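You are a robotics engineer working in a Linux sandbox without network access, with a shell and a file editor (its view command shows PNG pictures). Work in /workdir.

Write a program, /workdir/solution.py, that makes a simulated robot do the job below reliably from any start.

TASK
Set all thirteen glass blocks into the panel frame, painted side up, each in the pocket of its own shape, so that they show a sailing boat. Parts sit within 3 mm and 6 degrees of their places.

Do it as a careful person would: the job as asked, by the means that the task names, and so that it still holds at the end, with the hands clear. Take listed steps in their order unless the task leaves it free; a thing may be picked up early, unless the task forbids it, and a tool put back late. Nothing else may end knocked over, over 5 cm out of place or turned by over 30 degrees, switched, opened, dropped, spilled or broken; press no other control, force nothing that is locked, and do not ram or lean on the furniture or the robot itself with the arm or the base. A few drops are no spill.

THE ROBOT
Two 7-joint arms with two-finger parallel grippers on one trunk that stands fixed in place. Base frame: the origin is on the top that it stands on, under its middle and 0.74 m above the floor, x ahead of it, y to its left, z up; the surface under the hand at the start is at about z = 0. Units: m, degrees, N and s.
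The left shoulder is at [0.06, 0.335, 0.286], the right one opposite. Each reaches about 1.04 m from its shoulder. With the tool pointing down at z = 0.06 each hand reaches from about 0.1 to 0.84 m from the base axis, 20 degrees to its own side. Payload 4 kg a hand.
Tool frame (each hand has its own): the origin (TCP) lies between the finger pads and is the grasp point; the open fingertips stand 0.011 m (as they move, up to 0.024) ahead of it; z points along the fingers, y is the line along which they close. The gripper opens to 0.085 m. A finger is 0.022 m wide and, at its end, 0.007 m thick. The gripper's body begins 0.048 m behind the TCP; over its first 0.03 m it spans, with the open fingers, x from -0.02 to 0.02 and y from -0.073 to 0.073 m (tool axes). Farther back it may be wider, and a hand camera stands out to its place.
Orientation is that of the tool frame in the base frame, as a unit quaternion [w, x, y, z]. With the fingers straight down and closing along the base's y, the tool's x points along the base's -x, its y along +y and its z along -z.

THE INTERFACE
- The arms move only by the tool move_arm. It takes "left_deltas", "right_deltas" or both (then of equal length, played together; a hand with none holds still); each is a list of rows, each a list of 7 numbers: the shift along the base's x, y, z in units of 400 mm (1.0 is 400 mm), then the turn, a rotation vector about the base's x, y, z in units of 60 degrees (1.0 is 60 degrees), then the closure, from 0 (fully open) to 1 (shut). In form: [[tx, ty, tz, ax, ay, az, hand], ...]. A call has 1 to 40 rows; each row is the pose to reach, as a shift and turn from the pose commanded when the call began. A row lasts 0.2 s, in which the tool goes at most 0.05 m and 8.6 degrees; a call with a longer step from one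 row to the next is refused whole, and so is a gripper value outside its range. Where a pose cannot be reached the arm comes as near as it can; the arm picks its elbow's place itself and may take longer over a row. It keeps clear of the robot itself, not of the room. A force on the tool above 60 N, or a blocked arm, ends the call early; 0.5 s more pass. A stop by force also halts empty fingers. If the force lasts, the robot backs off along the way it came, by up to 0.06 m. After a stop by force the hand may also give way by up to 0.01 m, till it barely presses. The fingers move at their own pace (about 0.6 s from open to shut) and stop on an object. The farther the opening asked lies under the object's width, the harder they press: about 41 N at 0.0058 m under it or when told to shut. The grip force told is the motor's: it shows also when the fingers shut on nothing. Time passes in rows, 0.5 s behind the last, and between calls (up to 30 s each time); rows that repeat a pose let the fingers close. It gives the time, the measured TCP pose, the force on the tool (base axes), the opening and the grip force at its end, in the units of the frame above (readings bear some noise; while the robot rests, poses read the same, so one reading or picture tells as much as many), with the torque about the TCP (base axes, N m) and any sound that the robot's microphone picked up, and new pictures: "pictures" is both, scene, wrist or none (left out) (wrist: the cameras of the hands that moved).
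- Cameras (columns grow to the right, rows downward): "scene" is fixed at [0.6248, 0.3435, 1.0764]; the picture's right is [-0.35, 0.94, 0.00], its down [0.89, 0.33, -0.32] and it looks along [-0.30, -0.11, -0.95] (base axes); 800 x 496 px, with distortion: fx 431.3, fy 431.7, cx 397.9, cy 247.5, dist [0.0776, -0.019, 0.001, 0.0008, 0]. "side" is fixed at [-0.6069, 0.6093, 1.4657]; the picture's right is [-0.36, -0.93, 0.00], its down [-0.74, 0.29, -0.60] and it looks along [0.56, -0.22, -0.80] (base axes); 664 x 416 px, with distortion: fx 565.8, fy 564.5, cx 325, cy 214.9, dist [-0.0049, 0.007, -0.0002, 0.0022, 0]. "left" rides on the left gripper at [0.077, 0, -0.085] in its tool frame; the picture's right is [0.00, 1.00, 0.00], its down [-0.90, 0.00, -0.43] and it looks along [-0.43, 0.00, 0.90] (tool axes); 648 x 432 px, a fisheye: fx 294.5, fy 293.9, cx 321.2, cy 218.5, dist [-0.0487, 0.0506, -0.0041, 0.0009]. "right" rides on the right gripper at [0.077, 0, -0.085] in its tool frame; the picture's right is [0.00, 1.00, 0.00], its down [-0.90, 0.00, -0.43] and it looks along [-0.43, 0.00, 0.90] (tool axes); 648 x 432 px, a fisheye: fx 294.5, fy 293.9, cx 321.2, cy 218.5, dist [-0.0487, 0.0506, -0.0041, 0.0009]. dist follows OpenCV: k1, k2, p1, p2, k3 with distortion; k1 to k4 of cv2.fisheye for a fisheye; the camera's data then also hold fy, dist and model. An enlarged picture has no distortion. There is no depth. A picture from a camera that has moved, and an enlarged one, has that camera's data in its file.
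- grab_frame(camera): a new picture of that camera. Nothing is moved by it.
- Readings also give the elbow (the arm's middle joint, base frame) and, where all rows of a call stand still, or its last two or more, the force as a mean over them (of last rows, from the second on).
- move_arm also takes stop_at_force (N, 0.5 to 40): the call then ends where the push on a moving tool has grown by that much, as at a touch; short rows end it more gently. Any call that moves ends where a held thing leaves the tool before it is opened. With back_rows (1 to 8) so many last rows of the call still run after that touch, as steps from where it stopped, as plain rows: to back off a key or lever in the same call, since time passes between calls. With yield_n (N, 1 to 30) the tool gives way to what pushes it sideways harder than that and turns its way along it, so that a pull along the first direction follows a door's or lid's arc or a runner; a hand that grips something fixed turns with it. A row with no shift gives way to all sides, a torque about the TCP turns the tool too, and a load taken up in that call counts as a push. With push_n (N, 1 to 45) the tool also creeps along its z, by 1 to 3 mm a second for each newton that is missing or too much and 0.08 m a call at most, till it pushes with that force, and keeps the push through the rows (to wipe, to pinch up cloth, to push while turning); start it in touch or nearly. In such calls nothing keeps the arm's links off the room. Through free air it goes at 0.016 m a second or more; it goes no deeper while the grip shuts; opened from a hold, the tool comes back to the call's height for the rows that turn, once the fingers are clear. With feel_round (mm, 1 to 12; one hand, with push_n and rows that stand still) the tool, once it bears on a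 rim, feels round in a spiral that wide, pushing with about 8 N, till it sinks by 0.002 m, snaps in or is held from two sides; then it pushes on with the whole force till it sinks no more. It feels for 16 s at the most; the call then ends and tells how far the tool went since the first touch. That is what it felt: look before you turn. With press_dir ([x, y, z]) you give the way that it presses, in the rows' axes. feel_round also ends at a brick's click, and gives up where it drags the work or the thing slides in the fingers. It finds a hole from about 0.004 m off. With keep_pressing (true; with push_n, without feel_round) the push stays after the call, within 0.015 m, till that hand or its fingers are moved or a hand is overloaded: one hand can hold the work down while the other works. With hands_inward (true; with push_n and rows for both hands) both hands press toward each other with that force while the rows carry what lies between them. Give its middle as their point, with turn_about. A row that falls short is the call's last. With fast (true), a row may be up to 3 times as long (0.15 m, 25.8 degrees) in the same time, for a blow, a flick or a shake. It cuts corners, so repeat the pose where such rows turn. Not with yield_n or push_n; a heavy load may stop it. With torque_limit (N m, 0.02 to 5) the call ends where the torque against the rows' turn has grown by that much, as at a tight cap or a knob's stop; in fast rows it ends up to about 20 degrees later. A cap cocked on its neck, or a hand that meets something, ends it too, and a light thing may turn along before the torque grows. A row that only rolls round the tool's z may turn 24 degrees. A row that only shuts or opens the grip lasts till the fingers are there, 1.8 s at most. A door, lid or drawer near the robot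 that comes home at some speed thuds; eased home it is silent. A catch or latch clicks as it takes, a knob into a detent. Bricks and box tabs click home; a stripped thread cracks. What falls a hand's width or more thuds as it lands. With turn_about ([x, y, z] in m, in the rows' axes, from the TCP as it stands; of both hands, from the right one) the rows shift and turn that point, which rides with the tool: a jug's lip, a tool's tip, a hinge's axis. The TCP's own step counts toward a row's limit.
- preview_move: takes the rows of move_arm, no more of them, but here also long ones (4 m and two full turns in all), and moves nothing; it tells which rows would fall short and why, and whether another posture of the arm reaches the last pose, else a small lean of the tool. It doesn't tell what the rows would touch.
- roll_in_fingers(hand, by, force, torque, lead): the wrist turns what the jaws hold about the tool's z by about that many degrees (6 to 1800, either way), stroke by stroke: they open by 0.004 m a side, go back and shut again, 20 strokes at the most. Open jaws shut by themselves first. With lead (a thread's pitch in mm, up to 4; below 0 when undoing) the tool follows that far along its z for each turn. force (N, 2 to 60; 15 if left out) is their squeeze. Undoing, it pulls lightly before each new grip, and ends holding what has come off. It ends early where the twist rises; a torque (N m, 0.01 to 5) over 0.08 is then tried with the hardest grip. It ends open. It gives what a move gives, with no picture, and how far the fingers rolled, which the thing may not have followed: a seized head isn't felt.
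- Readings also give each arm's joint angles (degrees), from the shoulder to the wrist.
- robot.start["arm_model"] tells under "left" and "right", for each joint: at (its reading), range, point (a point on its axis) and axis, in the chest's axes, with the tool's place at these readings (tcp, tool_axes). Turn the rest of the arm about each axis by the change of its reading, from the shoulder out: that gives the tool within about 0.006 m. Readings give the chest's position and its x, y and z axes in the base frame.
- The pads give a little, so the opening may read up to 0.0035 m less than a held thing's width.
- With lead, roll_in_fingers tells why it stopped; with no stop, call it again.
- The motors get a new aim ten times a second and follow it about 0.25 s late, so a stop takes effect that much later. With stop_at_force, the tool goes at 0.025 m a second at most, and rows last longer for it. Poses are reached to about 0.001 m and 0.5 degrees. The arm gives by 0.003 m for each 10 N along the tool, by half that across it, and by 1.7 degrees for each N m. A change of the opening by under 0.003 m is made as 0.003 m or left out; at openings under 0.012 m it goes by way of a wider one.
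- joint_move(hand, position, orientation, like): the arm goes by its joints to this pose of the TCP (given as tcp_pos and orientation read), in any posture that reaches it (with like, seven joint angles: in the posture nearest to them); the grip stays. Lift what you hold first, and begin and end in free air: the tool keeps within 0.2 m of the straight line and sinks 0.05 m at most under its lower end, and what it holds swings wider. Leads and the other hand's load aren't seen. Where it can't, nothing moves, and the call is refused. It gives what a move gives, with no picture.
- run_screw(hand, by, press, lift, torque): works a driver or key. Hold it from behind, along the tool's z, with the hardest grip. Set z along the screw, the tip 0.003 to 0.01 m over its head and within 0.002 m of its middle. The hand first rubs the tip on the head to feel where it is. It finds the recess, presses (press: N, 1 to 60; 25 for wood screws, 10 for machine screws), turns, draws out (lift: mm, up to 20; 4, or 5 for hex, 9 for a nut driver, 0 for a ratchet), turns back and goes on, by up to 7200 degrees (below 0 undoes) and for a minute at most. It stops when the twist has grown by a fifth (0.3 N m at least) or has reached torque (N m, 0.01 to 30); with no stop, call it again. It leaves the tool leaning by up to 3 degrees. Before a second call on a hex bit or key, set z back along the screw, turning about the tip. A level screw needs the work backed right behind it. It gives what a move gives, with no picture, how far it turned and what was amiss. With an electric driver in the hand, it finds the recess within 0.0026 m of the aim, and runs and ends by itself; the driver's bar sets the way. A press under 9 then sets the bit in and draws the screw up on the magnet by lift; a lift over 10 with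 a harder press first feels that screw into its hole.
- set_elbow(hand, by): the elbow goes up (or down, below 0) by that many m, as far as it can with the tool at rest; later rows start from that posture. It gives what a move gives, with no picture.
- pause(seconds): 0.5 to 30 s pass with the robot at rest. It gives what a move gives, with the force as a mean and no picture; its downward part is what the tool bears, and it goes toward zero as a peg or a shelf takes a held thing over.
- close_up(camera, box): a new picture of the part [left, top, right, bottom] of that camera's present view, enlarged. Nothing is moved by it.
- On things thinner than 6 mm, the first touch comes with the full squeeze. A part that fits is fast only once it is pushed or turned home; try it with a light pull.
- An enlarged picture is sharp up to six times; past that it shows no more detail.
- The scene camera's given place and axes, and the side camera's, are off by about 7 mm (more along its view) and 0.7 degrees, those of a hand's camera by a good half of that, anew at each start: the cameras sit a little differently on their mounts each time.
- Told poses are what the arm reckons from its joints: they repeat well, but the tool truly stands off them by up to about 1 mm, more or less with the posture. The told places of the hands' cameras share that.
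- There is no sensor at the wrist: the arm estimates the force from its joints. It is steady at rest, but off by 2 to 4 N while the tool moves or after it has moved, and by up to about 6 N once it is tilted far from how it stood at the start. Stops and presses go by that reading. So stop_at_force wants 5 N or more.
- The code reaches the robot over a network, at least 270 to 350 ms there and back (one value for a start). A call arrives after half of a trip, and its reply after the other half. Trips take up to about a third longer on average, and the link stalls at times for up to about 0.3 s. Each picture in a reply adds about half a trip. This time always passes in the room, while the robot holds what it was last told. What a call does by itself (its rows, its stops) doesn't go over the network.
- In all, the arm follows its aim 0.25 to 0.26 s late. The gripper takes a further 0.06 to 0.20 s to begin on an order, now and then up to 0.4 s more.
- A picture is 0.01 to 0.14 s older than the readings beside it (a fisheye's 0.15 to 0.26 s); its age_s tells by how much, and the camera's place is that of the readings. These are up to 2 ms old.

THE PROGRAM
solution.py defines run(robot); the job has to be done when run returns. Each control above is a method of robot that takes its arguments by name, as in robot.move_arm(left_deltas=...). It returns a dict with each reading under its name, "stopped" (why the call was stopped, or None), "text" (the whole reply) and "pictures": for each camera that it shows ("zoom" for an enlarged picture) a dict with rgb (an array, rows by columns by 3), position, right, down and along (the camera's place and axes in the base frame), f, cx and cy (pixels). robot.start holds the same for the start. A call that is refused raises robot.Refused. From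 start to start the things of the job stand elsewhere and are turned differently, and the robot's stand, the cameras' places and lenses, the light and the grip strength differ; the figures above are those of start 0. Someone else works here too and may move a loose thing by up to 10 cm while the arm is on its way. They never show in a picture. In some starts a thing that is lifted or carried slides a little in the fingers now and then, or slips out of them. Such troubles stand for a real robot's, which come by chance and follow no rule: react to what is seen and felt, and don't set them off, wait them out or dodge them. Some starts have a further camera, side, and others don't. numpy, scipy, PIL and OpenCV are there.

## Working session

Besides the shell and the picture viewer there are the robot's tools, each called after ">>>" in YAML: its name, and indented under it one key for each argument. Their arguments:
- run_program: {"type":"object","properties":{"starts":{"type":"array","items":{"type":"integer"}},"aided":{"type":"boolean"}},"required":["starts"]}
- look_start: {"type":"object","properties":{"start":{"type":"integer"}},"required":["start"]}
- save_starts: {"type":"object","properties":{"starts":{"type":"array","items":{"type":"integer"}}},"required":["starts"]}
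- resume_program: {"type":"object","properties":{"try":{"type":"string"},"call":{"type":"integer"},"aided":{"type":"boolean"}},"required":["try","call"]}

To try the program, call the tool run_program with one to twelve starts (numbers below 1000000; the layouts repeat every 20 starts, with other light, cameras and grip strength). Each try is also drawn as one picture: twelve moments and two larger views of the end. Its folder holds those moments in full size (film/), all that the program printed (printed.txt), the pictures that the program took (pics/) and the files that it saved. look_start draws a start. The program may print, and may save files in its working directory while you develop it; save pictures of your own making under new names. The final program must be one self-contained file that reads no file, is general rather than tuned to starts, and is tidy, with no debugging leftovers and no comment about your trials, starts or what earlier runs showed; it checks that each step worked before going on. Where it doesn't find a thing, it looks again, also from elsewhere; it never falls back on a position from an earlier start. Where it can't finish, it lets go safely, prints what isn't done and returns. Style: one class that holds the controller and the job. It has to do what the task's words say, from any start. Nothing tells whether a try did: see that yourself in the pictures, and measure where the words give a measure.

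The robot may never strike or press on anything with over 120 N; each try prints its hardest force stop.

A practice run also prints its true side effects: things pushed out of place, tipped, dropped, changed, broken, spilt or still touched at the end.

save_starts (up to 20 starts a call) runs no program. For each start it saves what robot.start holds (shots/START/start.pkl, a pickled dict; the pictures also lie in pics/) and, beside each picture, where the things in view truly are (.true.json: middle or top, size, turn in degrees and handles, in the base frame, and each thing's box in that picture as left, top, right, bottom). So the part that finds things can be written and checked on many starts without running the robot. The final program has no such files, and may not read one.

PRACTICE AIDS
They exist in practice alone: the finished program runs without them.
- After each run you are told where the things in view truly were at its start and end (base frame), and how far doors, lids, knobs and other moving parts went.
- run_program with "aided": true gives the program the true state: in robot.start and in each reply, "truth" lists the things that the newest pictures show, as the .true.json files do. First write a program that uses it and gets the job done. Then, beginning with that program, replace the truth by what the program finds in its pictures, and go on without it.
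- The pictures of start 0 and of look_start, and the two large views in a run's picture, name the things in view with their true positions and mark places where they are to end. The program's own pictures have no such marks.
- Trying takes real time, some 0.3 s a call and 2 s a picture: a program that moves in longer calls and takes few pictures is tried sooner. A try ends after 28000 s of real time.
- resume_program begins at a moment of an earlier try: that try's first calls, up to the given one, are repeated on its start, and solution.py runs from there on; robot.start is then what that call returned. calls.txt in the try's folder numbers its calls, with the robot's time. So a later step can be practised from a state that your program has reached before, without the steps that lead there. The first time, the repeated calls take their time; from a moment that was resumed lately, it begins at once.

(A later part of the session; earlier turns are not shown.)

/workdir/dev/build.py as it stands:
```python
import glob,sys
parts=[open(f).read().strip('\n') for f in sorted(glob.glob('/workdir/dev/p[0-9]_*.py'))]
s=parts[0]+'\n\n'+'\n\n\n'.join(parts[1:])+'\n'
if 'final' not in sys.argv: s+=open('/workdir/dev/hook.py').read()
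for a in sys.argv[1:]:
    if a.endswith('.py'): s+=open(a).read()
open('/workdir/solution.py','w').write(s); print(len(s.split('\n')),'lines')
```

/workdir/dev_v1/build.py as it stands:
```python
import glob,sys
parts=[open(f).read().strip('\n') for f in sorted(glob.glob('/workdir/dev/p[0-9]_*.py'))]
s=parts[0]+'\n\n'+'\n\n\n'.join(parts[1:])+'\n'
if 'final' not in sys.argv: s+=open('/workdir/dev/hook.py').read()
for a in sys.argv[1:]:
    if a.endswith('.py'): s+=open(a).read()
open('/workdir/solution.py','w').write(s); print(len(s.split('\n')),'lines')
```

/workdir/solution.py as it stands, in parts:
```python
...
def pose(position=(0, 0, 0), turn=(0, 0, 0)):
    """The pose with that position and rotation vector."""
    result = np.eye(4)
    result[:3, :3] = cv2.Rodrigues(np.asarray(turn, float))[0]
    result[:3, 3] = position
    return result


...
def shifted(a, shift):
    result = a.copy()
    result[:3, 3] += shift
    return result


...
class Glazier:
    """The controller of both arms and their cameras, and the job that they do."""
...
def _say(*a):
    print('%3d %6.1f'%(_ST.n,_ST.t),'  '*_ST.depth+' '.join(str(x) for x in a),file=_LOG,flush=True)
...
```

```bash
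cd /workdir/dev; cat > x_frame.py <<'E'

_tr=Glazier.plan_for; _shifted={}; _rng2=np.random.default_rng(int(_tm.time())%1000)
_when=set(_rng2.choice(13,4,replace=False).tolist())|{12}
def _plan_for(self,name):
    n=len(self.seated)
    if n in _when and n not in _shifted:
        a=_rng2.uniform(0,6.28); r=_rng2.choice([.006,.015,.03,.05,.1]); t=_rng2.choice([0,1])*_rng2.uniform(-.4,.4); _shifted[n]=1
        self.frame=shifted(self.frame@pose(turn=(0,0,t)),(r*np.cos(a),r*np.sin(a),0)); _say('FRAME SHIFT %.0f mm %.0f deg'%(r*1000,np.degrees(t)))
    return _tr(self,name)
Glazier.plan_for=_plan_for
E
cat > x_noside.py <<'E'

_in=Glazier.__init__
def _init(self,robot):
    print('cameras',list(robot.start['pictures']))
    robot.start={**robot.start,'pictures':{k:v for k,v in robot.start['pictures'].items() if k!='side'}}
    _in(self,robot)
Glazier.__init__=_init
E
python3 build.py x_frame.py x_noside.py; tail -22 ../solution.py | head -5; grep -L "view 3 " ../runs/0{08,09,10,11,12,13}*/trace.txt; for f in ../runs/0{08,09,10,11,12,13}*/trace.txt; do grep -c "side wide" $f; done | tr '\n' ' '
```

```text
1855 lines
    t=_tm.time()
    try: _ST.g=Glazier(_Robot(robot)); _ST.g.work()
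    except Exception: _tb.print_exc(); _say(_tb.format_exc())
    finally:
        _pk.dump(_REC,open('views.pkl','wb')); print('calls',_ST.n,'views',len(_REC),'robot time %.0f'%_ST.t,'real %.0f'%(_tm.time()-t),'cpu %.0f'%_tm.process_time())
1 1 1 1 1 2 1 1 1 1 1 1 1 1 1 1 1 1 1 1 1 
```

>>> run_program:
  starts: [41,43,44,45,46]

```text
start 41: the program ran to its end; ended at 561 s after 267 calls; force stops 0; side effects: none; picture: runs/016_start41/film.png
truly, at the start (base frame, m): panel frame middle [0.31, 0.07, 0.008], turned -90.0 degrees; blue glass block middle [0.496, -0.017, 0.011], turned -73.0 degrees; teal glass block middle [0.374, 0.426, 0.011], turned 84.0 degrees; blue glass block middle [0.195, -0.121, 0.011], turned 8.0 degrees; teal glass block middle [0.178, 0.471, 0.011], turned 171.0 degrees; red glass block middle [0.511, 0.202, 0.011], turned 172.0 degrees; green glass block middle [0.298, -0.16, 0.011], turned -40.0 degrees; blue glass block middle [0.447, 0.324, 0.011], turned -155.0 degrees; white glass block middle [0.504, -0.093, 0.011], turned 1.0 degrees; orange glass block middle [0.083, 0.105, 0.011], turned -10.0 degrees; blue glass block middle [0.069, -0.115, 0.011], turned -125.0 degrees; blue glass block middle [0.333, -0.281, 0.011], turned -89.0 degrees; cream glass block middle [0.345, 0.283, 0.011], turned -59.0 degrees; yellow glass block middle [0.513, 0.103, 0.011], turned 33.0 degrees
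truly, at the end (base frame, m): panel frame middle [0.31, 0.07, 0.008], turned -90.0 degrees; blue glass block middle [0.232, 0.139, 0.018], turned -90.0 degrees; teal glass block middle [0.232, 0.073, 0.018], turned -90.0 degrees; blue glass block middle [0.232, 0.003, 0.018], turned -90.0 degrees; teal glass block middle [0.276, 0.145, 0.018], turned -90.0 degrees; red glass block middle [0.276, 0.073, 0.018], turned -90.0 degrees; green glass block middle [0.276, -0.002, 0.018], turned -89.0 degrees; blue glass block middle [0.329, 0.146, 0.018], turned -90.0 degrees; white glass block middle [0.328, 0.099, 0.018], turned -90.0 degrees; orange glass block middle [0.327, 0.039, 0.018], turned -90.0 degrees; blue glass block middle [0.329, -0.006, 0.018], turned -90.0 degrees; blue glass block middle [0.384, 0.136, 0.018], turned -90.0 degrees; cream glass block middle [0.383, 0.085, 0.018], turned -91.0 degrees; yellow glass block middle [0.383, 0.013, 0.018], turned 90.0 degrees
cameras ['scene', 'right', 'left', 'side']
All thirteen blocks sit in their pockets.
calls 267 views 72 robot time 561 real 400 cpu 17

start 43: the program ran to its end; ended at 624 s after 279 calls; force stops 0; side effects: none; picture: runs/016_start43/film.png
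truly, at the start (base frame, m): panel frame middle [0.31, 0.07, 0.008], turned -90.0 degrees; blue glass block middle [0.375, -0.2, 0.011], turned -78.0 degrees; teal glass block middle [0.105, -0.004, 0.011], turned 79.0 degrees; blue glass block middle [0.483, -0.225, 0.011], turned 51.0 degrees; teal glass block middle [0.54, 0.027, 0.011], turned -54.0 degrees; red glass block middle [0.548, 0.191, 0.011], turned -25.0 degrees; green glass block middle [0.16, -0.11, 0.011], turned -131.0 degrees; blue glass block middle [0.123, 0.091, 0.011], turned 20.0 degrees; white glass block middle [0.498, -0.082, 0.011], turned -138.0 degrees; orange glass block middle [0.42, 0.248, 0.011], turned 128.0 degrees; blue glass block middle [0.469, 0.043, 0.011], turned -3.0 degrees; blue glass block middle [0.241, -0.233, 0.011], turned 95.0 degrees; cream glass block middle [0.572, 0.309, 0.011], turned -164.0 degrees; yellow glass block middle [0.2, 0.308, 0.011], turned 105.0 degrees
truly, at the end (base frame, m): panel frame middle [0.31, 0.07, 0.008], turned -90.0 degrees; blue glass block middle [0.232, 0.138, 0.018], turned -90.0 degrees; teal glass block middle [0.233, 0.073, 0.018], turned -90.0 degrees; blue glass block middle [0.232, 0.003, 0.018], turned -91.0 degrees; teal glass block middle [0.276, 0.146, 0.018], turned -90.0 degrees; red glass block middle [0.276, 0.072, 0.018], turned -90.0 degrees; green glass block middle [0.276, -0.001, 0.018], turned -90.0 degrees; blue glass block middle [0.328, 0.146, 0.018], turned -90.0 degrees; white glass block middle [0.328, 0.1, 0.018], turned -90.0 degrees; orange glass block middle [0.328, 0.039, 0.018], turned -90.0 degrees; blue glass block middle [0.328, -0.005, 0.018], turned -89.0 degrees; blue glass block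 middle [0.383, 0.136, 0.018], turned -90.0 degrees; cream glass block middle [0.383, 0.085, 0.018], turned -90.0 degrees; yellow glass block middle [0.383, 0.013, 0.018], turned 90.0 degrees
cameras ['scene', 'right', 'left', 'side']
All thirteen blocks sit in their pockets.
calls 279 views 80 robot time 624 real 472 cpu 41

start 44: the program ran to its end; ended at 519 s after 251 calls; force stops 0; side effects: none; picture: runs/016_start44/film.png
truly, at the start (base frame, m): panel frame middle [0.493, 0.014, 0.008], turned -97.0 degrees; blue glass block middle [0.494, -0.173, 0.011], turned -170.0 degrees; teal glass block middle [0.336, 0.28, 0.011], turned -60.0 degrees; blue glass block middle [0.316, -0.054, 0.011], turned -7.0 degrees; teal glass block middle [0.054, 0.141, 0.011], turned -117.0 degrees; red glass block middle [0.438, 0.251, 0.011], turned -107.0 degrees; green glass block middle [0.141, -0.034, 0.011], turned 98.0 degrees; blue glass block middle [0.299, 0.1, 0.011], turned 111.0 degrees; white glass block middle [0.141, -0.184, 0.011], turned 153.0 degrees; orange glass block middle [0.437, 0.361, 0.011], turned -37.0 degrees; blue glass block middle [0.184, 0.071, 0.011], turned 50.0 degrees; blue glass block middle [0.315, -0.174, 0.011], turned -32.0 degrees; cream glass block middle [0.523, 0.215, 0.011], turned 129.0 degrees; yellow glass block middle [0.209, 0.339, 0.011], turned -8.0 degrees
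truly, at the end (base frame, m): panel frame middle [0.493, 0.014, 0.008], turned -97.0 degrees; blue glass block middle [0.425, 0.092, 0.018], turned -97.0 degrees; teal glass block middle [0.415, 0.028, 0.018], turned -98.0 degrees; blue glass block middle [0.406, -0.042, 0.018], turned -98.0 degrees; teal glass block middle [0.469, 0.094, 0.018], turned -97.0 degrees; red glass block middle [0.459, 0.022, 0.018], turned -97.0 degrees; green glass block middle [0.45, -0.052, 0.018], turned -98.0 degrees; blue glass block middle [0.52, 0.087, 0.018], turned -97.0 degrees; white glass block middle [0.514, 0.041, 0.018], turned -97.0 degrees; orange glass block middle [0.506, -0.02, 0.018], turned -97.0 degrees; blue glass block middle [0.501, -0.062, 0.018], turned -97.0 degrees; blue glass block middle [0.574, 0.071, 0.018], turned -97.0 degrees; cream glass block middle [0.567, 0.02, 0.018], turned -98.0 degrees; yellow glass block middle [0.558, -0.051, 0.018], turned -97.0 degrees
cameras ['scene', 'right', 'left', 'side']
All thirteen blocks sit in their pockets.
calls 251 views 67 robot time 519 real 375 cpu 13

start 45: the program ran to its end; ended at 578 s after 271 calls; force stops 0; side effects: none; picture: runs/016_start45/film.png
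truly, at the start (base frame, m): panel frame middle [0.206, -0.027, 0.008], turned -67.0 degrees; blue glass block middle [0.419, -0.215, 0.011], turned -48.0 degrees; teal glass block middle [0.323, 0.169, 0.011], turned -92.0 degrees; blue glass block middle [0.492, -0.279, 0.011], turned 89.0 degrees; teal glass block middle [0.468, 0.154, 0.011], turned -170.0 degrees; red glass block middle [0.476, -0.091, 0.011], turned 66.0 degrees; green glass block middle [0.167, -0.236, 0.011], turned -152.0 degrees; blue glass block middle [0.263, 0.319, 0.011], turned 89.0 degrees; white glass block middle [0.33, -0.35, 0.011], turned 125.0 degrees; orange glass block middle [0.068, 0.179, 0.011], turned -116.0 degrees; blue glass block middle [0.433, 0.064, 0.011], turned 156.0 degrees; blue glass block middle [0.585, -0.209, 0.011], turned 100.0 degrees; cream glass block middle [0.409, 0.231, 0.011], turned 42.0 degrees; yellow glass block middle [0.538, 0.297, 0.011], turned 81.0 degrees
truly, at the end (base frame, m): panel frame middle [0.206, -0.027, 0.008], turned -67.0 degrees; blue glass block middle [0.108, 0.006, 0.018], turned -67.0 degrees; teal glass block middle [0.133, -0.056, 0.018], turned -67.0 degrees; blue glass block middle [0.16, -0.12, 0.018], turned -67.0 degrees; teal glass block middle [0.146, 0.029, 0.018], turned -67.0 degrees; red glass block middle [0.173, -0.039, 0.018], turned -67.0 degrees; green glass block middle [0.202, -0.106, 0.018], turned -67.0 degrees; blue glass block middle [0.193, 0.05, 0.018], turned -67.0 degrees; white glass block middle [0.211, 0.007, 0.018], turned -67.0 degrees; orange glass block middle [0.235, -0.05, 0.018], turned -67.0 degrees; blue glass block middle [0.252, -0.09, 0.018], turned -67.0 degrees; blue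 glass block middle [0.247, 0.062, 0.018], turned -67.0 degrees; cream glass block middle [0.267, 0.015, 0.018], turned -67.0 degrees; yellow glass block middle [0.295, -0.051, 0.018], turned 113.0 degrees
cameras ['scene', 'right', 'left', 'side']
All thirteen blocks sit in their pockets.
calls 271 views 70 robot time 578 real 432 cpu 30

start 46: the program ran to its end; ended at 686 s after 319 calls; force stops 0; side effects: none; picture: runs/016_start46/film.png
truly, at the start (base frame, m): panel frame middle [0.401, -0.017, 0.008], turned 0.0 degrees; blue glass block middle [0.127, -0.149, 0.011], turned 73.0 degrees; teal glass block middle [0.163, -0.032, 0.011], turned 82.0 degrees; blue glass block middle [0.059, -0.23, 0.011], turned 7.0 degrees; teal glass block middle [0.485, 0.284, 0.011], turned -178.0 degrees; red glass block middle [0.317, 0.174, 0.011], turned 10.0 degrees; green glass block middle [0.39, -0.232, 0.011], turned -58.0 degrees; blue glass block middle [0.047, 0.217, 0.011], turned 18.0 degrees; white glass block middle [0.246, -0.229, 0.011], turned -46.0 degrees; orange glass block middle [0.138, 0.122, 0.011], turned -74.0 degrees; blue glass block middle [0.396, -0.325, 0.011], turned -127.0 degrees; blue glass block middle [0.258, -0.314, 0.011], turned -34.0 degrees; cream glass block middle [0.206, 0.148, 0.011], turned -62.0 degrees; yellow glass block middle [0.303, 0.331, 0.011], turned 25.0 degrees
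truly, at the end (base frame, m): panel frame middle [0.401, -0.017, 0.008], turned 0.0 degrees; blue glass block middle [0.333, -0.095, 0.018], turned 1.0 degrees; teal glass block middle [0.399, -0.095, 0.018], turned 0.0 degrees; blue glass block middle [0.469, -0.095, 0.018], turned 0.0 degrees; teal glass block middle [0.326, -0.051, 0.018], turned 0.0 degrees; red glass block middle [0.4, -0.05, 0.018], turned 0.0 degrees; green glass block middle [0.472, -0.05, 0.018], turned 0.0 degrees; blue glass block middle [0.325, 0.0, 0.018], turned 0.0 degrees; white glass block middle [0.371, 0.0, 0.018], turned 0.0 degrees; orange glass block middle [0.433, 0.001, 0.018], turned 0.0 degrees; blue glass block middle [0.476, 0.001, 0.018], turned 0.0 degrees; blue glass block middle [0.335, 0.055, 0.018], turned 0.0 degrees; cream glass block middle [0.385, 0.056, 0.018], turned 0.0 degrees; yellow glass block middle [0.458, 0.056, 0.018], turned 0.0 degrees
cameras ['scene', 'right', 'left', 'side']
All thirteen blocks sit in their pockets.
calls 319 views 92 robot time 686 real 554 cpu 80
```

```bash
cd /workdir/runs; for f in 016*/trace.txt; do echo == $f; grep -E "FRAME SHIFT|find_frame ->|= insert|STOP|REFUSED|feel_round|look_for|slipped|= lower -> False|set_down" $f | awk '/FRAME SHIFT/{c=6} /STOP|REFUSED|feel_round|look_for|False/{if(c<=0)c=1} c>0{print substr($0,1,150); c--}' | grep -v "insert -> True" ; done
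```

```text
== 016_start41/trace.txt
 61  148.5 FRAME SHIFT 6 mm -10 deg
 72  166.2     = find_frame -> True (1.0s)
 79  179.3 FRAME SHIFT 15 mm 0 deg
 93  204.6     = find_frame -> True (0.6s)
100  216.9 FRAME SHIFT 15 mm -15 deg
113  245.2     = find_frame -> True (0.7s)
214  463.6 FRAME SHIFT 6 mm -18 deg
225  483.7     = find_frame -> True (1.0s)
232  496.4 FRAME SHIFT 100 mm 19 deg
248  529.3     = find_frame -> True (1.0s)
262  546.5   look_for pale blue <382.7 141.0 28.9 y-90.0 t0.0>
266  557.3   = look_for -> True 
== 016_start43/trace.txt
 72  177.2 FRAME SHIFT 100 mm -4 deg
 83  205.5     = find_frame -> True (0.5s)
 90  218.4 FRAME SHIFT 50 mm 20 deg
100  234.1     = find_frame -> True (0.6s)
122  283.1 FRAME SHIFT 50 mm -12 deg
131  299.7     look_for right sky <471.5 42.8 22.0 y-2.9 t0.0>
138  317.1     = look_for -> True (19.4s)
148  351.6     = find_frame -> True (0.8s)
172  402.0 FRAME SHIFT 30 mm 0 deg
184  430.9     = find_frame -> True (0.9s)
237  542.0 FRAME SHIFT 6 mm 19 deg
248  559.4     = find_frame -> False (1.4s)
248  559.4   = insert -> False (1.5s)
249  567.6   set_down left green <156.3 -114.2 36.0 y0.0 t180.0> <157.9 -112.4 22.0 y-130.9 t0.0>
263  597.4     = find_frame -> True (0.9s)
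== 016_start44/trace.txt
 17   45.1 FRAME SHIFT 15 mm 0 deg
 27   62.3     = find_frame -> True 
 93  200.6 FRAME SHIFT 15 mm 0 deg
104  217.2     = find_frame -> True (0.7s)
128  266.3 FRAME SHIFT 100 mm 13 deg
140  288.0     = find_frame -> True (1.3s)
140  288.0   = insert -> False (1.5s)
142  300.5   set_down left cream <520.5 218.3 38.9 y0.0 t180.0> <521.6 217.0 22.0 y129.3 t0.0>
162  339.0 FRAME SHIFT 6 mm -0 deg
221  463.9 FRAME SHIFT 6 mm -13 deg
235  493.5     = find_frame -> True (0.8s)
== 016_start45/trace.txt
 60  150.8 FRAME SHIFT 15 mm -0 deg
 72  173.7     = find_frame -> True (0.5s)
 97  225.1 FRAME SHIFT 30 mm 5 deg
112  260.0     = find_frame -> True (0.6s)
119  271.7 FRAME SHIFT 50 mm 0 deg
133  295.9     = find_frame -> True (0.8s)
157  344.2 FRAME SHIFT 15 mm 20 deg
171  372.4     = find_frame -> True (0.8s)
243  524.7 FRAME SHIFT 6 mm -19 deg
254  552.2     = find_frame -> True (0.8s)
== 016_start46/trace.txt
 75  162.3 FRAME SHIFT 6 mm -10 deg
 90  193.9     = find_frame -> True 
 97  205.8 FRAME SHIFT 15 mm 0 deg
111  231.7     = find_frame -> True (0.6s)
118  243.4         look_for white <377.2 1.4 29.0 y0.4 t0.1>
125  260.4         = look_for -> True (18.2s)
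127  281.0     look_for white <378.9 3.6 28.5 y6.0 t0.3>
133  295.3     = look_for -> True (19.0s)
135  316.9     look_for white <380.7 3.5 28.9 y3.3 t0.4>
141  332.5     = look_for -> True (18.9s)
154  376.4 FRAME SHIFT 15 mm -15 deg
167  400.0     = find_frame -> True (0.7s)
231  519.3     look_for yellow <304.1 331.3 22.0 y24.9 t0.0>
236  528.9     = look_for -> True 
266  591.6 FRAME SHIFT 6 mm -18 deg
279  616.0     = find_frame -> True (0.8s)
286  628.2 FRAME SHIFT 100 mm 19 deg
296  643.6     = find_frame -> True (1.8s)
310  661.3   look_for navy <330.3 -94.6 28.7 y0.3 t0.0>
314  672.7   = look_for -> True 
314  672.7   look_for pale blue <331.5 56.1 28.8 y0.3 t0.0>
318  682.6   = look_for -> True 
```

```bash
cd /workdir/runs; awk '$1>=112 && $1<=152' 016_start46/trace.txt | grep -vE "joint_move|stand_back|travel|look_at|fit_frame" | cut -c1-210
```

```text
112  235.1     move_arm left 2 [0.3798, -0.0012, 0.081] w 0.0448 F [-1.2, 0.4, -1.9] g 22.5 q [57.0, 40.0, 13.3, 95.3, -5.5, 51.6, -42.8]  
113  235.1     view 30 left zoom
113  235.1       paint white fit(<371.6 0.1 63.8 y-0.4 t9.7> s=0.91 n=98 e=0.22 {0: 1.0, 1: 1.0, 2: 0.52, 3: 1.0})
113  235.1     = fit_held white -> <371.6 0.1 63.8 y-0.4 t9.7> 
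113  235.1     lower left <381.6 3.2 83.9 y161.1 t175.5> <383.8 2.8 46.9 y161.1 t175.5> 0.0010
114  238.1       move_arm left 4 [0.3836, 0.0035, 0.058] w 0.0448 F [-1.4, 0.3, -2.6] g 23.0 q [54.8, 37.4, 11.5, 106.9, -8.0, 32.8, -40.7]  
115  239.8       move_arm left 3 [0.3839, 0.0022, 0.0491] w 0.0448 F [-2.4, -0.2, 0.6] g 23.2 q [54.7, 38.5, 11.2, 107.0, -8.0, 31.6, -40.3]  
115  239.8     = lower -> True 
115  239.8     let_go left white <377.2 1.4 29.0 y0.4 t0.1>
116  241.4       move_arm left 3 [0.3837, 0.0023, 0.0482] w 0.0499 F [-2.4, 0.4, -1.7] g 0.0 q [54.6, 38.6, 11.1, 107.1, -8.1, 31.3, -40.3]  
117  243.4       move_arm left 6 [0.378, 0.0032, 0.1278] w 0.0504 F [-1.4, -0.1, -3.7] g 0.0 q [56.8, 29.7, 13.2, 104.2, -5.6, 43.2, -42.4]  
117  243.4       verify left white <377.2 1.4 29.0 y0.4 t0.1> 0.0400
118  243.4         view 31 left zoom
118  243.4         = fit_resting white -> None 
118  243.4         = fit_resting white -> None 
118  243.4         = fit_resting white -> None 
118  243.4         = fit_resting white -> None 
118  243.4         look_for white <377.2 1.4 29.0 y0.4 t0.1>
120  248.3             move_arm left 3 [0.4085, 0.0191, 0.1783] w 0.0851 F [-2.3, 0.8, -2.7] g 0.1 q [41.9, 28.5, 0.4, 93.8, -0.1, 57.6, -71.7]  
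121  248.3           view 32 left zoom
121  248.3           = fit_resting white -> None 
121  248.3           = fit_resting white -> None 
121  248.3           = fit_resting white -> None 
121  248.3           = fit_resting white -> None 
121  248.3           = fit_resting right sky -> None 
121  248.3           = fit_resting pale blue -> None 
121  248.3           = fit_resting cream -> None 
121  248.3           = fit_resting cream -> None 
121  248.3           = fit_resting cream -> None 
123  254.4           view 33 left zoom
123  254.4             paint white fit(<378.9 3.6 28.5 y6.0 t0.3> s=0.69 n=74 e=0.27 {0: 1.0, 1: 0.37, 2: 1.0, 3: 0.41})
123  254.4           = fit_resting white -> <378.9 3.6 28.5 y6.0 t0.3> 
125  260.4           view 34 left zoom
125  260.4             paint white fit(<378.0 2.0 30.4 y3.8 t0.2> s=0.60 n=65 e=0.36 {0: 1.0, 1: 0.0, 2: 0.52, 3: 0.79})
125  260.4           = fit_resting white -> None 
125  260.4           = fit_resting white -> None 
125  260.4           = fit_resting white -> None 
125  260.4           = fit_resting white -> None 
125  260.4           = fit_resting right sky -> None 
125  260.4           = fit_resting pale blue -> None 
125  260.4           = fit_resting cream -> None 
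125  260.4           = fit_resting cream -> None 
125  260.4           = fit_tumbled white -> [<380.1 1.3 34.0 y2.2 t7.6>, 0.4119] (17.4s)
125  260.4           note white <378.9 3.6 28.5 y6.0 t0.3>  (array([ 1.8 ,  2.56, -0.46]), array([ 0.01, -0.18,  5.6 ]))
125  260.4         = look_for -> True (18.2s)
125  260.4       = verify -> False (18.3s)
125  260.4   = insert -> True (19.1s)
125  260.4 = direct_plan white -> plan(left kind=[0, 0.0, 0.0, 0.0] gcost=0.00 turn=-6 b=0 l=0 gap=0.056 cost=0.07 q=[45.0, 32.0, -0.0, 100.0, 0.0, 47.0, 128.0] goal=<377.2 1.1 29.0 y0.4 t0.1>) 
125  260.4 transfer white plan(left kind=[0, 0.0, 0.0, 0.0] gcost=0.00 turn=-6 b=0 l=0 gap=0.056 cost=0.07 q=[45.0, 32.0, -0.0, 100.0, 0.0, 47.0, 128.0] goal=<377.2 1.1 29.0 y0.4 t0.1>)
126  281.0   verify left white <378.9 3.6 28.5 y6.0 t0.3> 0.0300
127  281.0     view 35 left zoom
127  281.0       paint white fit(<380.7 0.8 30.3 y1.5 t0.3> s=0.56 n=60 e=0.20 {0: 1.0, 1: 0.0, 2: 0.0, 3: 1.0})
127  281.0     = fit_resting white -> None 
127  281.0     = fit_resting aqua -> None 
127  281.0     = fit_resting white -> None 
127  281.0     = fit_resting white -> None 
127  281.0     = fit_resting white -> None 
127  281.0     = fit_resting right sky -> None 
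127  281.0     = fit_resting pale blue -> None 
127  281.0     look_for white <378.9 3.6 28.5 y6.0 t0.3>
129  283.2       view 36 left zoom
129  283.2         paint white fit(<380.8 0.9 29.8 y1.4 t0.3> s=0.59 n=64 e=0.22 {0: 1.0, 1: 0.0, 2: 0.19, 3: 1.0})
129  283.2       = fit_resting white -> None 
129  283.2       = fit_resting aqua -> None 
129  283.2       = fit_resting white -> None 
129  283.2       = fit_resting white -> None 
129  283.2       = fit_resting white -> None 
129  283.2         paint right sky fit(<323.0 0.7 21.9 y-19.0 t0.1> s=0.57 n=58 e=0.39 {0: 0.17, 1: 0.96, 2: 0.14, 3: 0.86})
129  283.2       = fit_resting right sky -> None 
129  283.2       = fit_resting right sky -> None 
129  283.2       = fit_resting pale blue -> None 
129  283.2       = fit_resting cream -> None 
129  283.2       = fit_resting cream -> None 
131  289.6       view 37 left zoom
131  289.6         paint white fit(<380.7 3.5 28.9 y3.3 t0.4> s=0.80 n=86 e=0.30 {0: 0.39, 1: 1.0, 2: 0.86, 3: 1.0})
131  289.6       = fit_resting white -> <380.7 3.5 28.9 y3.3 t0.4> 
133  295.3       view 38 left zoom
133  295.3         paint white fit(<379.3 1.7 28.6 y4.7 t0.5> s=0.61 n=66 e=0.31 {0: 0.39, 1: 0.15, 2: 1.0, 3: 1.0})
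133  295.3       = fit_resting white -> None 
133  295.3       = fit_resting white -> None 
133  295.3       = fit_resting white -> None 
133  295.3       = fit_resting white -> None 
133  295.3       = fit_resting pale blue -> None 
133  295.3       = fit_resting cream -> None 
133  295.3       = fit_resting cream -> None 
133  295.3       = fit_resting cream -> None 
133  295.3       = fit_tumbled white -> [<380.7 1.2 32.0 y2.3 t9.7>, 0.3992] (18.2s)
133  295.3       note white <380.7 3.5 28.9 y3.3 t0.4>  (array([3.36, 2.65, 0.06]), array([ 0.06, -0.35,  2.94]))
133  295.3     = look_for -> True (19.0s)
133  295.3   = verify -> False (19.2s)
133  295.3 = direct_plan white -> plan(left kind=[0, 180.0, 8.0, 0.0] gcost=0.53 turn=-3 b=0 l=0 gap=0.059 cost=0.62 q=[49.0, 29.0, -3.0, 107.0, 13.0, 40.0, -64.0] goal=<377.4 0.9 28.9 y0.4 t0.1>) (0.6s)
133  295.3 transfer white plan(left kind=[0, 180.0, 8.0, 0.0] gcost=0.53 turn=-3 b=0 l=0 gap=0.059 cost=0.62 q=[49.0, 29.0, -3.0, 107.0, 13.0, 40.0, -64.0] goal=<377.4 0.9 28.9 y0.4 t0.1>)
134  316.9   verify left white <380.7 3.5 28.9 y3.3 t0.4> 0.0300
135  316.9     view 39 left zoom
135  316.9       paint white fit(<380.2 2.1 29.8 y3.7 t0.4> s=0.56 n=61 e=0.29 {0: 0.06, 1: 0.37, 2: 1.0, 3: 0.97})
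135  316.9     = fit_resting white -> None 
135  316.9       paint white fit(<390.3 -50.5 22.0 y-68.8 t0.0> s=0.63 n=52 e=0.14 {0: 0.81, 1: 0.2, 2: 0.0, 3: 1.0})
135  316.9     = fit_resting white -> None 
135  316.9     = fit_resting white -> None 
135  316.9     = fit_resting white -> None 
135  316.9       paint right sky fit(<315.1 5.3 22.0 y-109.9 t0.3> s=0.62 n=42 e=0.38 {1: 0.0, 2: 1.0, 3: 0.56})
135  316.9     = fit_resting right sky -> None 
135  316.9       paint pale blue fit(<309.8 3.9 22.1 y0.2 t0.2> s=0.63 n=41 e=0.37 {0: 0.0, 1: 0.64, 2: 1.0})
135  316.9     = fit_resting pale blue -> None 
135  316.9     look_for white <380.7 3.5 28.9 y3.3 t0.4>
137  320.4       view 40 left zoom
137  320.4       = fit_resting white -> None 
137  320.4       = fit_resting aqua -> None 
137  320.4         paint white fit(<376.9 -3.6 21.7 y2.6 t0.2> s=0.76 n=82 e=0.28 {0: 0.52, 1: 1.0, 2: 0.48, 3: 1.0})
137  320.4       = fit_resting white -> <376.9 -3.6 21.7 y2.6 t0.2> 
137  320.4       = fit_resting white -> None 
137  320.4       = fit_resting white -> None 
137  320.4         paint right sky fit(<317.2 -2.7 21.5 y-20.2 t0.1> s=0.62 n=63 e=0.26 {0: 0.28, 1: 1.0, 2: 0.14, 3: 0.93})
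137  320.4       = fit_resting right sky -> None 
137  320.4         paint right sky fit(<480.8 -105.7 22.0 y90.1 t0.1> s=0.81 n=56 e=0.10 {0: 1.0, 1: 1.0, 2: 0.0, 3: 0.69})
137  320.4       = fit_resting right sky -> None 
137  320.4       = fit_resting pale blue -> None 
137  320.4       = fit_resting cream -> None 
137  320.4       = fit_resting cream -> None 
139  326.6       view 41 left zoom
139  326.6         paint white fit(<380.0 2.6 29.7 y4.8 t0.7> s=0.72 n=78 e=0.31 {0: 0.97, 1: 0.3, 2: 0.52, 3: 1.0})
139  326.6       = fit_resting white -> <380.0 2.6 29.7 y4.8 t0.7> 
141  332.5       view 42 left zoom
141  332.5         paint white fit(<381.5 2.9 30.1 y5.4 t0.6> s=0.62 n=67 e=0.24 {0: 1.0, 1: 0.26, 2: 1.0, 3: 0.28})
141  332.5       = fit_resting white -> None 
141  332.5       = fit_resting white -> None 
141  332.5       = fit_resting white -> None 
141  332.5         paint white fit(<469.7 -58.0 23.4 y0.4 t0.2> s=0.76 n=82 e=0.17 {0: 1.0, 1: 0.81, 2: 1.0, 3: 0.28})
141  332.5       = fit_resting white -> <469.7 -58.0 23.4 y0.4 t0.2> 
141  332.5         paint right sky fit(<321.2 3.8 22.1 y-19.3 t0.0> s=0.64 n=65 e=0.38 {0: 0.22, 1: 0.96, 2: 0.32, 3: 0.9})
141  332.5       = fit_resting right sky -> None 
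141  332.5       = fit_resting right sky -> None 
141  332.5       = fit_resting pale blue -> None 
141  332.5       = fit_resting cream -> None 
141  332.5         paint cream fit(<259.2 105.4 22.1 y90.0 t0.0> s=0.62 n=38 e=0.02 {0: 1.0, 1: 1.0, 3: 0.0})
141  332.5       = fit_resting cream -> None 
141  332.5       = fit_tumbled white -> [<380.4 1.4 34.7 y1.3 t8.6>, 0.4972] (18.0s)
141  332.5       note white <380.4 1.4 34.7 y1.3 t8.6>  (array([3.12, 0.39, 5.71]), array([ 0.25, -8.43,  0.99]))
141  332.5     = look_for -> True (18.9s)
141  332.5   = verify -> False (19.1s)
141  332.5 = direct_plan white -> plan(left kind=[0, 0.0, 8.0, 0.0] gcost=0.35 turn=-1 b=0 l=0 gap=0.056 cost=0.42 q=[46.0, 32.0, -0.0, 99.0, 1.0, 48.0, 133.0] goal=<377.2 0.9 29.0 y0.3 t0.1>) (0.6s)
141  332.5 transfer white plan(left kind=[0, 0.0, 8.0, 0.0] gcost=0.35 turn=-1 b=0 l=0 gap=0.056 cost=0.42 q=[46.0, 32.0, -0.0, 99.0, 1.0, 48.0, 133.0] goal=<377.2 0.9 29.0 y0.3 t0.1>)
142  356.0   verify left white <380.4 1.4 34.7 y1.3 t8.6> 0.0300
143  356.0     view 43 left zoom
143  356.0     = refit_tumbled white -> <380.4 1.4 34.7 y1.3 t8.6> 
143  356.0     note white <380.4 1.4 34.7 y1.3 t8.6>  (array([2.96, 0.61, 5.34]), array([ 0.19, -8.44,  0.96]))
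143  356.0   = verify -> True 
144  356.0   = in_reach left -> True 
144  356.0   take left white <380.4 1.4 34.7 y1.3 t8.6> ns
145  358.6     move_arm left 4 [0.3843, 0.0018, 0.0799] w 0.0592 F [-1.7, -0.9, -0.5] g 0.0 q [44.4, 36.5, -1.8, 101.9, 2.7, 41.2, 130.7]  
146  361.1     move_arm left 3 [0.3839, 0.0011, 0.0454] w 0.0592 F [-2.6, -0.9, -1.2] g 0.1 q [44.4, 40.3, -2.0, 103.2, 3.4, 36.1, 129.9]  
147  362.9     move_arm left 3 [0.3838, 0.0009, 0.0454] w 0.0448 F [-2.7, -0.3, -0.8] g 22.7 q [44.4, 40.3, -2.0, 103.2, 3.4, 36.1, 129.9]  
147  362.9   = take -> True 
148  368.1   move_arm left 22 [0.3862, 0.0008, 0.0755] w 0.0448 F [-1.9, 0.5, -3.3] g 22.8 q [37.6, 40.9, -6.4, 94.5, -1.5, 50.7, 138.4]  
148  368.1   insert left white <5.2 0.0 9.5 y0.0 t172.0>
149  368.1     view 44 left zoom
149  368.1       paint white fit(<380.2 0.7 64.7 y-0.5 t0.5> s=1.00 n=108 e=0.18 {0: 1.0, 1: 1.0, 2: 1.0, 3: 1.0})
149  368.1     = fit_held white -> <380.2 0.7 64.7 y-0.5 t0.5> 
149  368.1     lower left <387.3 0.8 76.9 y-2.6 t171.6> <383.1 0.9 39.9 y-2.6 t171.6> 0.0010
150  371.0       move_arm left 3 [0.3826, 0.0008, 0.05] w 0.0448 F [-2.4, -0.2, -1.4] g 22.7 q [37.4, 43.4, -6.7, 95.7, -1.7, 47.3, 137.8]  
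151  372.6       move_arm left 3 [0.3835, 0.001, 0.0413] w 0.0448 F [-2.8, 0.4, -3.2] g 22.2 q [37.6, 44.5, -6.5, 95.5, -1.3, 46.8, 137.4]  
151  372.6     = lower -> True 
151  372.6     let_go left white <377.0 0.8 29.1 y0.4 t0.1>
152  374.4       move_arm left 3 [0.3835, 0.001, 0.0415] w 0.0499 F [-1.5, 0.5, -0.4] g 0.1 q [37.6, 44.6, -6.6, 95.4, -1.1, 46.9, 137.7]  
```

```bash
cd /workdir/runs; awk '$1>=122 && $1<=143' 016_start43/trace.txt | grep -vE "joint_move|stand_back|travel|look_at|fit_frame" | cut -c1-210
```

```text
122  283.1         view 34 right zoom
122  283.1           paint orange fit(<327.6 42.2 28.5 y-90.1 t0.2> s=1.00 n=99 e=0.07 {0: 1.0, 1: 1.0, 2: 1.0, 3: 1.0})
122  283.1         = fit_resting orange -> <327.6 42.2 28.5 y-90.1 t0.2> 
122  283.1         note orange <327.6 42.2 28.5 y-90.1 t0.2> SEATED (array([-0.32,  0.16, -0.21]), array([-0.05,  0.26, -0.13]))
122  283.1       = verify -> True 
122  283.1   = insert -> True 
122  283.1 FRAME SHIFT 50 mm -12 deg
122  283.1 = direct_plan right sky -> plan(right kind=[0, 180.0, 0.0, 0.0] gcost=0.39 turn=-99 b=0 l=0 gap=0.056 cost=0.66 q=[42.0, 43.0, -0.0, 78.0, 0.0, 58.0, -44.0] goal=<360.6 -19.1 28.8 y-101.5 t0.0>) 
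122  283.1 transfer right sky plan(right kind=[0, 180.0, 0.0, 0.0] gcost=0.39 turn=-99 b=0 l=0 gap=0.056 cost=0.66 q=[42.0, 43.0, -0.0, 78.0, 0.0, 58.0, -44.0] goal=<360.6 -19.1 28.8 y-101.5 t0.0>)
123  288.3   verify right right sky <472.0 42.0 22.0 y-2.5 t0.0> 0.0300
124  288.3     view 35 right zoom
124  288.3       paint right sky fit(<471.5 42.8 21.4 y-2.9 t0.2> s=1.00 n=102 e=0.09 {0: 1.0, 1: 1.0, 2: 1.0, 3: 1.0})
124  288.3     = fit_resting right sky -> <471.5 42.8 21.4 y-2.9 t0.2> 
124  288.3     note right sky <471.5 42.8 21.4 y-2.9 t0.2>  
124  288.3   = verify -> True 
125  288.3   = in_reach right -> True 
125  288.3   take right right sky <471.5 42.8 22.0 y-2.9 t0.0> ns
126  291.1     move_arm right 4 [0.4729, 0.0424, 0.0734] w 0.0587 F [0.1, -0.5, -0.5] g 0.0 q [42.6, 46.6, 1.1, 81.1, -1.0, 52.1, -44.0]  
127  293.6     move_arm right 3 [0.4738, 0.0439, 0.0404] w 0.0592 F [0.1, -1.6, 3.2] g 1.4 q [42.3, 49.7, 0.9, 81.7, -1.3, 48.5, -43.7]  
128  295.7     move_arm right 3 [0.4729, 0.0425, 0.0382] w 0.0135 F [0.4, -1.1, -0.6] g 0.2 q [42.6, 50.0, 1.2, 81.6, -1.2, 48.6, -44.1]  
129  297.6     move_arm right 3 [0.4738, 0.0428, 0.0383] w 0.0587 F [0.4, -1.2, -0.1] g 0.1 q [42.6, 50.1, 1.2, 81.4, -1.2, 48.8, -44.1]  
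130  299.7     move_arm right 6 [0.474, 0.0431, 0.1178] w 0.0587 F [1.5, -1.0, -0.8] g 0.2 q [42.7, 43.5, 1.4, 77.8, -1.0, 58.9, -44.2]  
130  299.7   = take -> False 
130  299.7   verify right right sky <471.5 42.8 22.0 y-2.9 t0.0> 0.0800
131  299.7     view 36 right zoom
131  299.7     = fit_resting right sky -> None 
131  299.7       paint aqua fit(<536.8 30.0 21.7 y-53.8 t0.0> s=1.00 n=86 e=0.02 {0: 1.0, 1: 1.0, 2: 1.0, 3: 1.0})
131  299.7     = fit_resting aqua -> <536.8 30.0 21.7 y-53.8 t0.0> 
131  299.7     note aqua <536.8 30.0 21.7 y-53.8 t0.0>  
131  299.7     = fit_resting aqua -> None 
131  299.7       paint right sky fit(<480.2 101.5 21.3 y-2.9 t0.2> s=1.00 n=102 e=0.05 {0: 1.0, 1: 1.0, 2: 1.0, 3: 1.0})
131  299.7     = fit_resting right sky -> <480.2 101.5 21.3 y-2.9 t0.2> 
131  299.7     = fit_resting right sky -> None 
131  299.7     = fit_resting pale blue -> None 
131  299.7     = fit_resting cream -> None 
131  299.7     look_for right sky <471.5 42.8 22.0 y-2.9 t0.0>
133  304.6         move_arm right 3 [0.5034, 0.0243, 0.1776] w 0.0848 F [1.2, -0.6, -0.7] g 0.1 q [38.5, 40.8, 0.0, 71.1, -0.1, 67.9, -68.7]  
134  304.6       view 37 right zoom
134  304.6       = fit_resting right sky -> None 
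134  304.6         paint aqua fit(<536.6 30.2 21.5 y-53.9 t0.0> s=1.00 n=86 e=0.07 {0: 1.0, 1: 1.0, 2: 1.0, 3: 1.0})
134  304.6       = fit_resting aqua -> <536.6 30.2 21.5 y-53.9 t0.0> 
134  304.6       note aqua <536.6 30.2 21.5 y-53.9 t0.0>  
134  304.6       = fit_resting aqua -> None 
134  304.6         paint right sky fit(<480.0 101.5 21.4 y-3.0 t0.3> s=1.00 n=102 e=0.06 {0: 1.0, 1: 1.0, 2: 1.0, 3: 1.0})
134  304.6       = fit_resting right sky -> <480.0 101.5 21.4 y-3.0 t0.3> 
134  304.6       = fit_resting right sky -> None 
134  304.6       = fit_resting pale blue -> None 
134  304.6         paint cream fit(<452.3 88.8 21.9 y16.6 t0.0> s=0.56 n=46 e=0.09 {0: 0.0, 1: 0.91, 2: 0.0, 3: 1.0})
134  304.6       = fit_resting cream -> None 
134  304.6       = fit_resting cream -> None 
136  310.8       view 38 right zoom
136  310.8       = fit_resting right sky -> None 
136  310.8         paint aqua fit(<537.0 29.5 21.6 y-53.7 t0.1> s=1.00 n=86 e=0.06 {0: 1.0, 1: 1.0, 2: 1.0, 3: 1.0})
136  310.8       = fit_resting aqua -> <537.0 29.5 21.6 y-53.7 t0.1> 
136  310.8       note aqua <537.0 29.5 21.6 y-53.7 t0.1>  
136  310.8       = fit_resting aqua -> None 
136  310.8         paint right sky fit(<480.4 101.0 21.4 y-3.1 t0.0> s=1.00 n=102 e=0.09 {0: 1.0, 1: 1.0, 2: 1.0, 3: 1.0})
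136  310.8       = fit_resting right sky -> <480.4 101.0 21.4 y-3.1 t0.0> 
136  310.8         paint right sky fit(<540.5 35.1 22.0 y126.5 t0.1> s=0.57 n=58 e=0.24 {0: 0.0, 1: 0.78, 2: 0.96, 3: 0.34})
136  310.8       = fit_resting right sky -> None 
136  310.8       = fit_resting pale blue -> None 
136  310.8       = fit_resting cream -> None 
136  310.8       = fit_resting cream -> None 
136  310.8       = fit_resting cream -> None 
138  317.1       view 39 right zoom
138  317.1       = fit_resting right sky -> None 
138  317.1         paint aqua fit(<537.1 29.9 21.4 y-53.8 t0.2> s=1.00 n=86 e=0.08 {0: 1.0, 1: 1.0, 2: 1.0, 3: 1.0})
138  317.1       = fit_resting aqua -> <537.1 29.9 21.4 y-53.8 t0.2> 
138  317.1       note aqua <537.1 29.9 21.4 y-53.8 t0.2>  
138  317.1         paint aqua fit(<479.2 107.4 22.4 y177.0 t0.1> s=0.60 n=52 e=0.14 {0: 1.0, 1: 0.29, 2: 0.0, 3: 1.0})
138  317.1       = fit_resting aqua -> None 
138  317.1         paint right sky fit(<480.4 101.4 21.5 y-3.1 t0.2> s=1.00 n=102 e=0.05 {0: 1.0, 1: 1.0, 2: 1.0, 3: 1.0})
138  317.1       = fit_resting right sky -> <480.4 101.4 21.5 y-3.1 t0.2> 
138  317.1       = fit_resting right sky -> None 
138  317.1       = fit_resting pale blue -> None 
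138  317.1       = fit_resting cream -> None 
138  317.1       = fit_resting cream -> None 
138  317.1       = fit_tumbled right sky -> [<480.2 101.4 21.3 y-3.0 t1.5>, 0.5953] (18.5s)
138  317.1       note right sky <480.2 101.4 21.3 y-3.0 t1.5>  
138  317.1     = look_for -> True (19.4s)
138  317.1   = verify -> False (19.5s)
138  317.1 = direct_plan right sky -> plan(right kind=[0, 0.0, 0.0, 0.0] gcost=0.39 turn=-99 b=0 l=0 gap=0.056 cost=0.62 q=[45.0, 49.0, -0.0, 66.0, 0.0, 65.0, 132.0] goal=<360.6 -19.1 28.8 y-101.5 t0.0>) 
138  317.1 transfer right sky plan(right kind=[0, 0.0, 0.0, 0.0] gcost=0.39 turn=-99 b=0 l=0 gap=0.056 cost=0.62 q=[45.0, 49.0, -0.0, 66.0, 0.0, 65.0, 132.0] goal=<360.6 -19.1 28.8 y-101.5 t0.0>)
139  338.9   verify right right sky <480.2 101.4 22.0 y-3.0 t0.0> 0.0300
140  338.9     view 40 right zoom
140  338.9       paint right sky fit(<480.7 101.4 21.8 y-3.1 t0.2> s=1.00 n=102 e=0.06 {0: 1.0, 1: 1.0, 2: 1.0, 3: 1.0})
140  338.9     = fit_resting right sky -> <480.7 101.4 21.8 y-3.1 t0.2> 
140  338.9     note right sky <480.7 101.4 21.8 y-3.1 t0.2>  
140  338.9   = verify -> True 
141  338.9   = in_reach right -> True 
141  338.9   take right right sky <480.7 101.4 22.0 y-3.1 t0.0> ns
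142  341.7     move_arm right 4 [0.4822, 0.1012, 0.0738] w 0.0587 F [0.0, -0.3, -1.6] g 0.1 q [44.4, 52.4, -2.4, 68.2, 2.3, 59.4, 130.3]  
143  344.2     move_arm right 3 [0.4826, 0.1014, 0.0376] w 0.0587 F [-0.3, -0.2, -1.7] g 0.1 q [44.3, 55.2, -2.5, 69.5, 2.6, 55.3, 129.6]  
```

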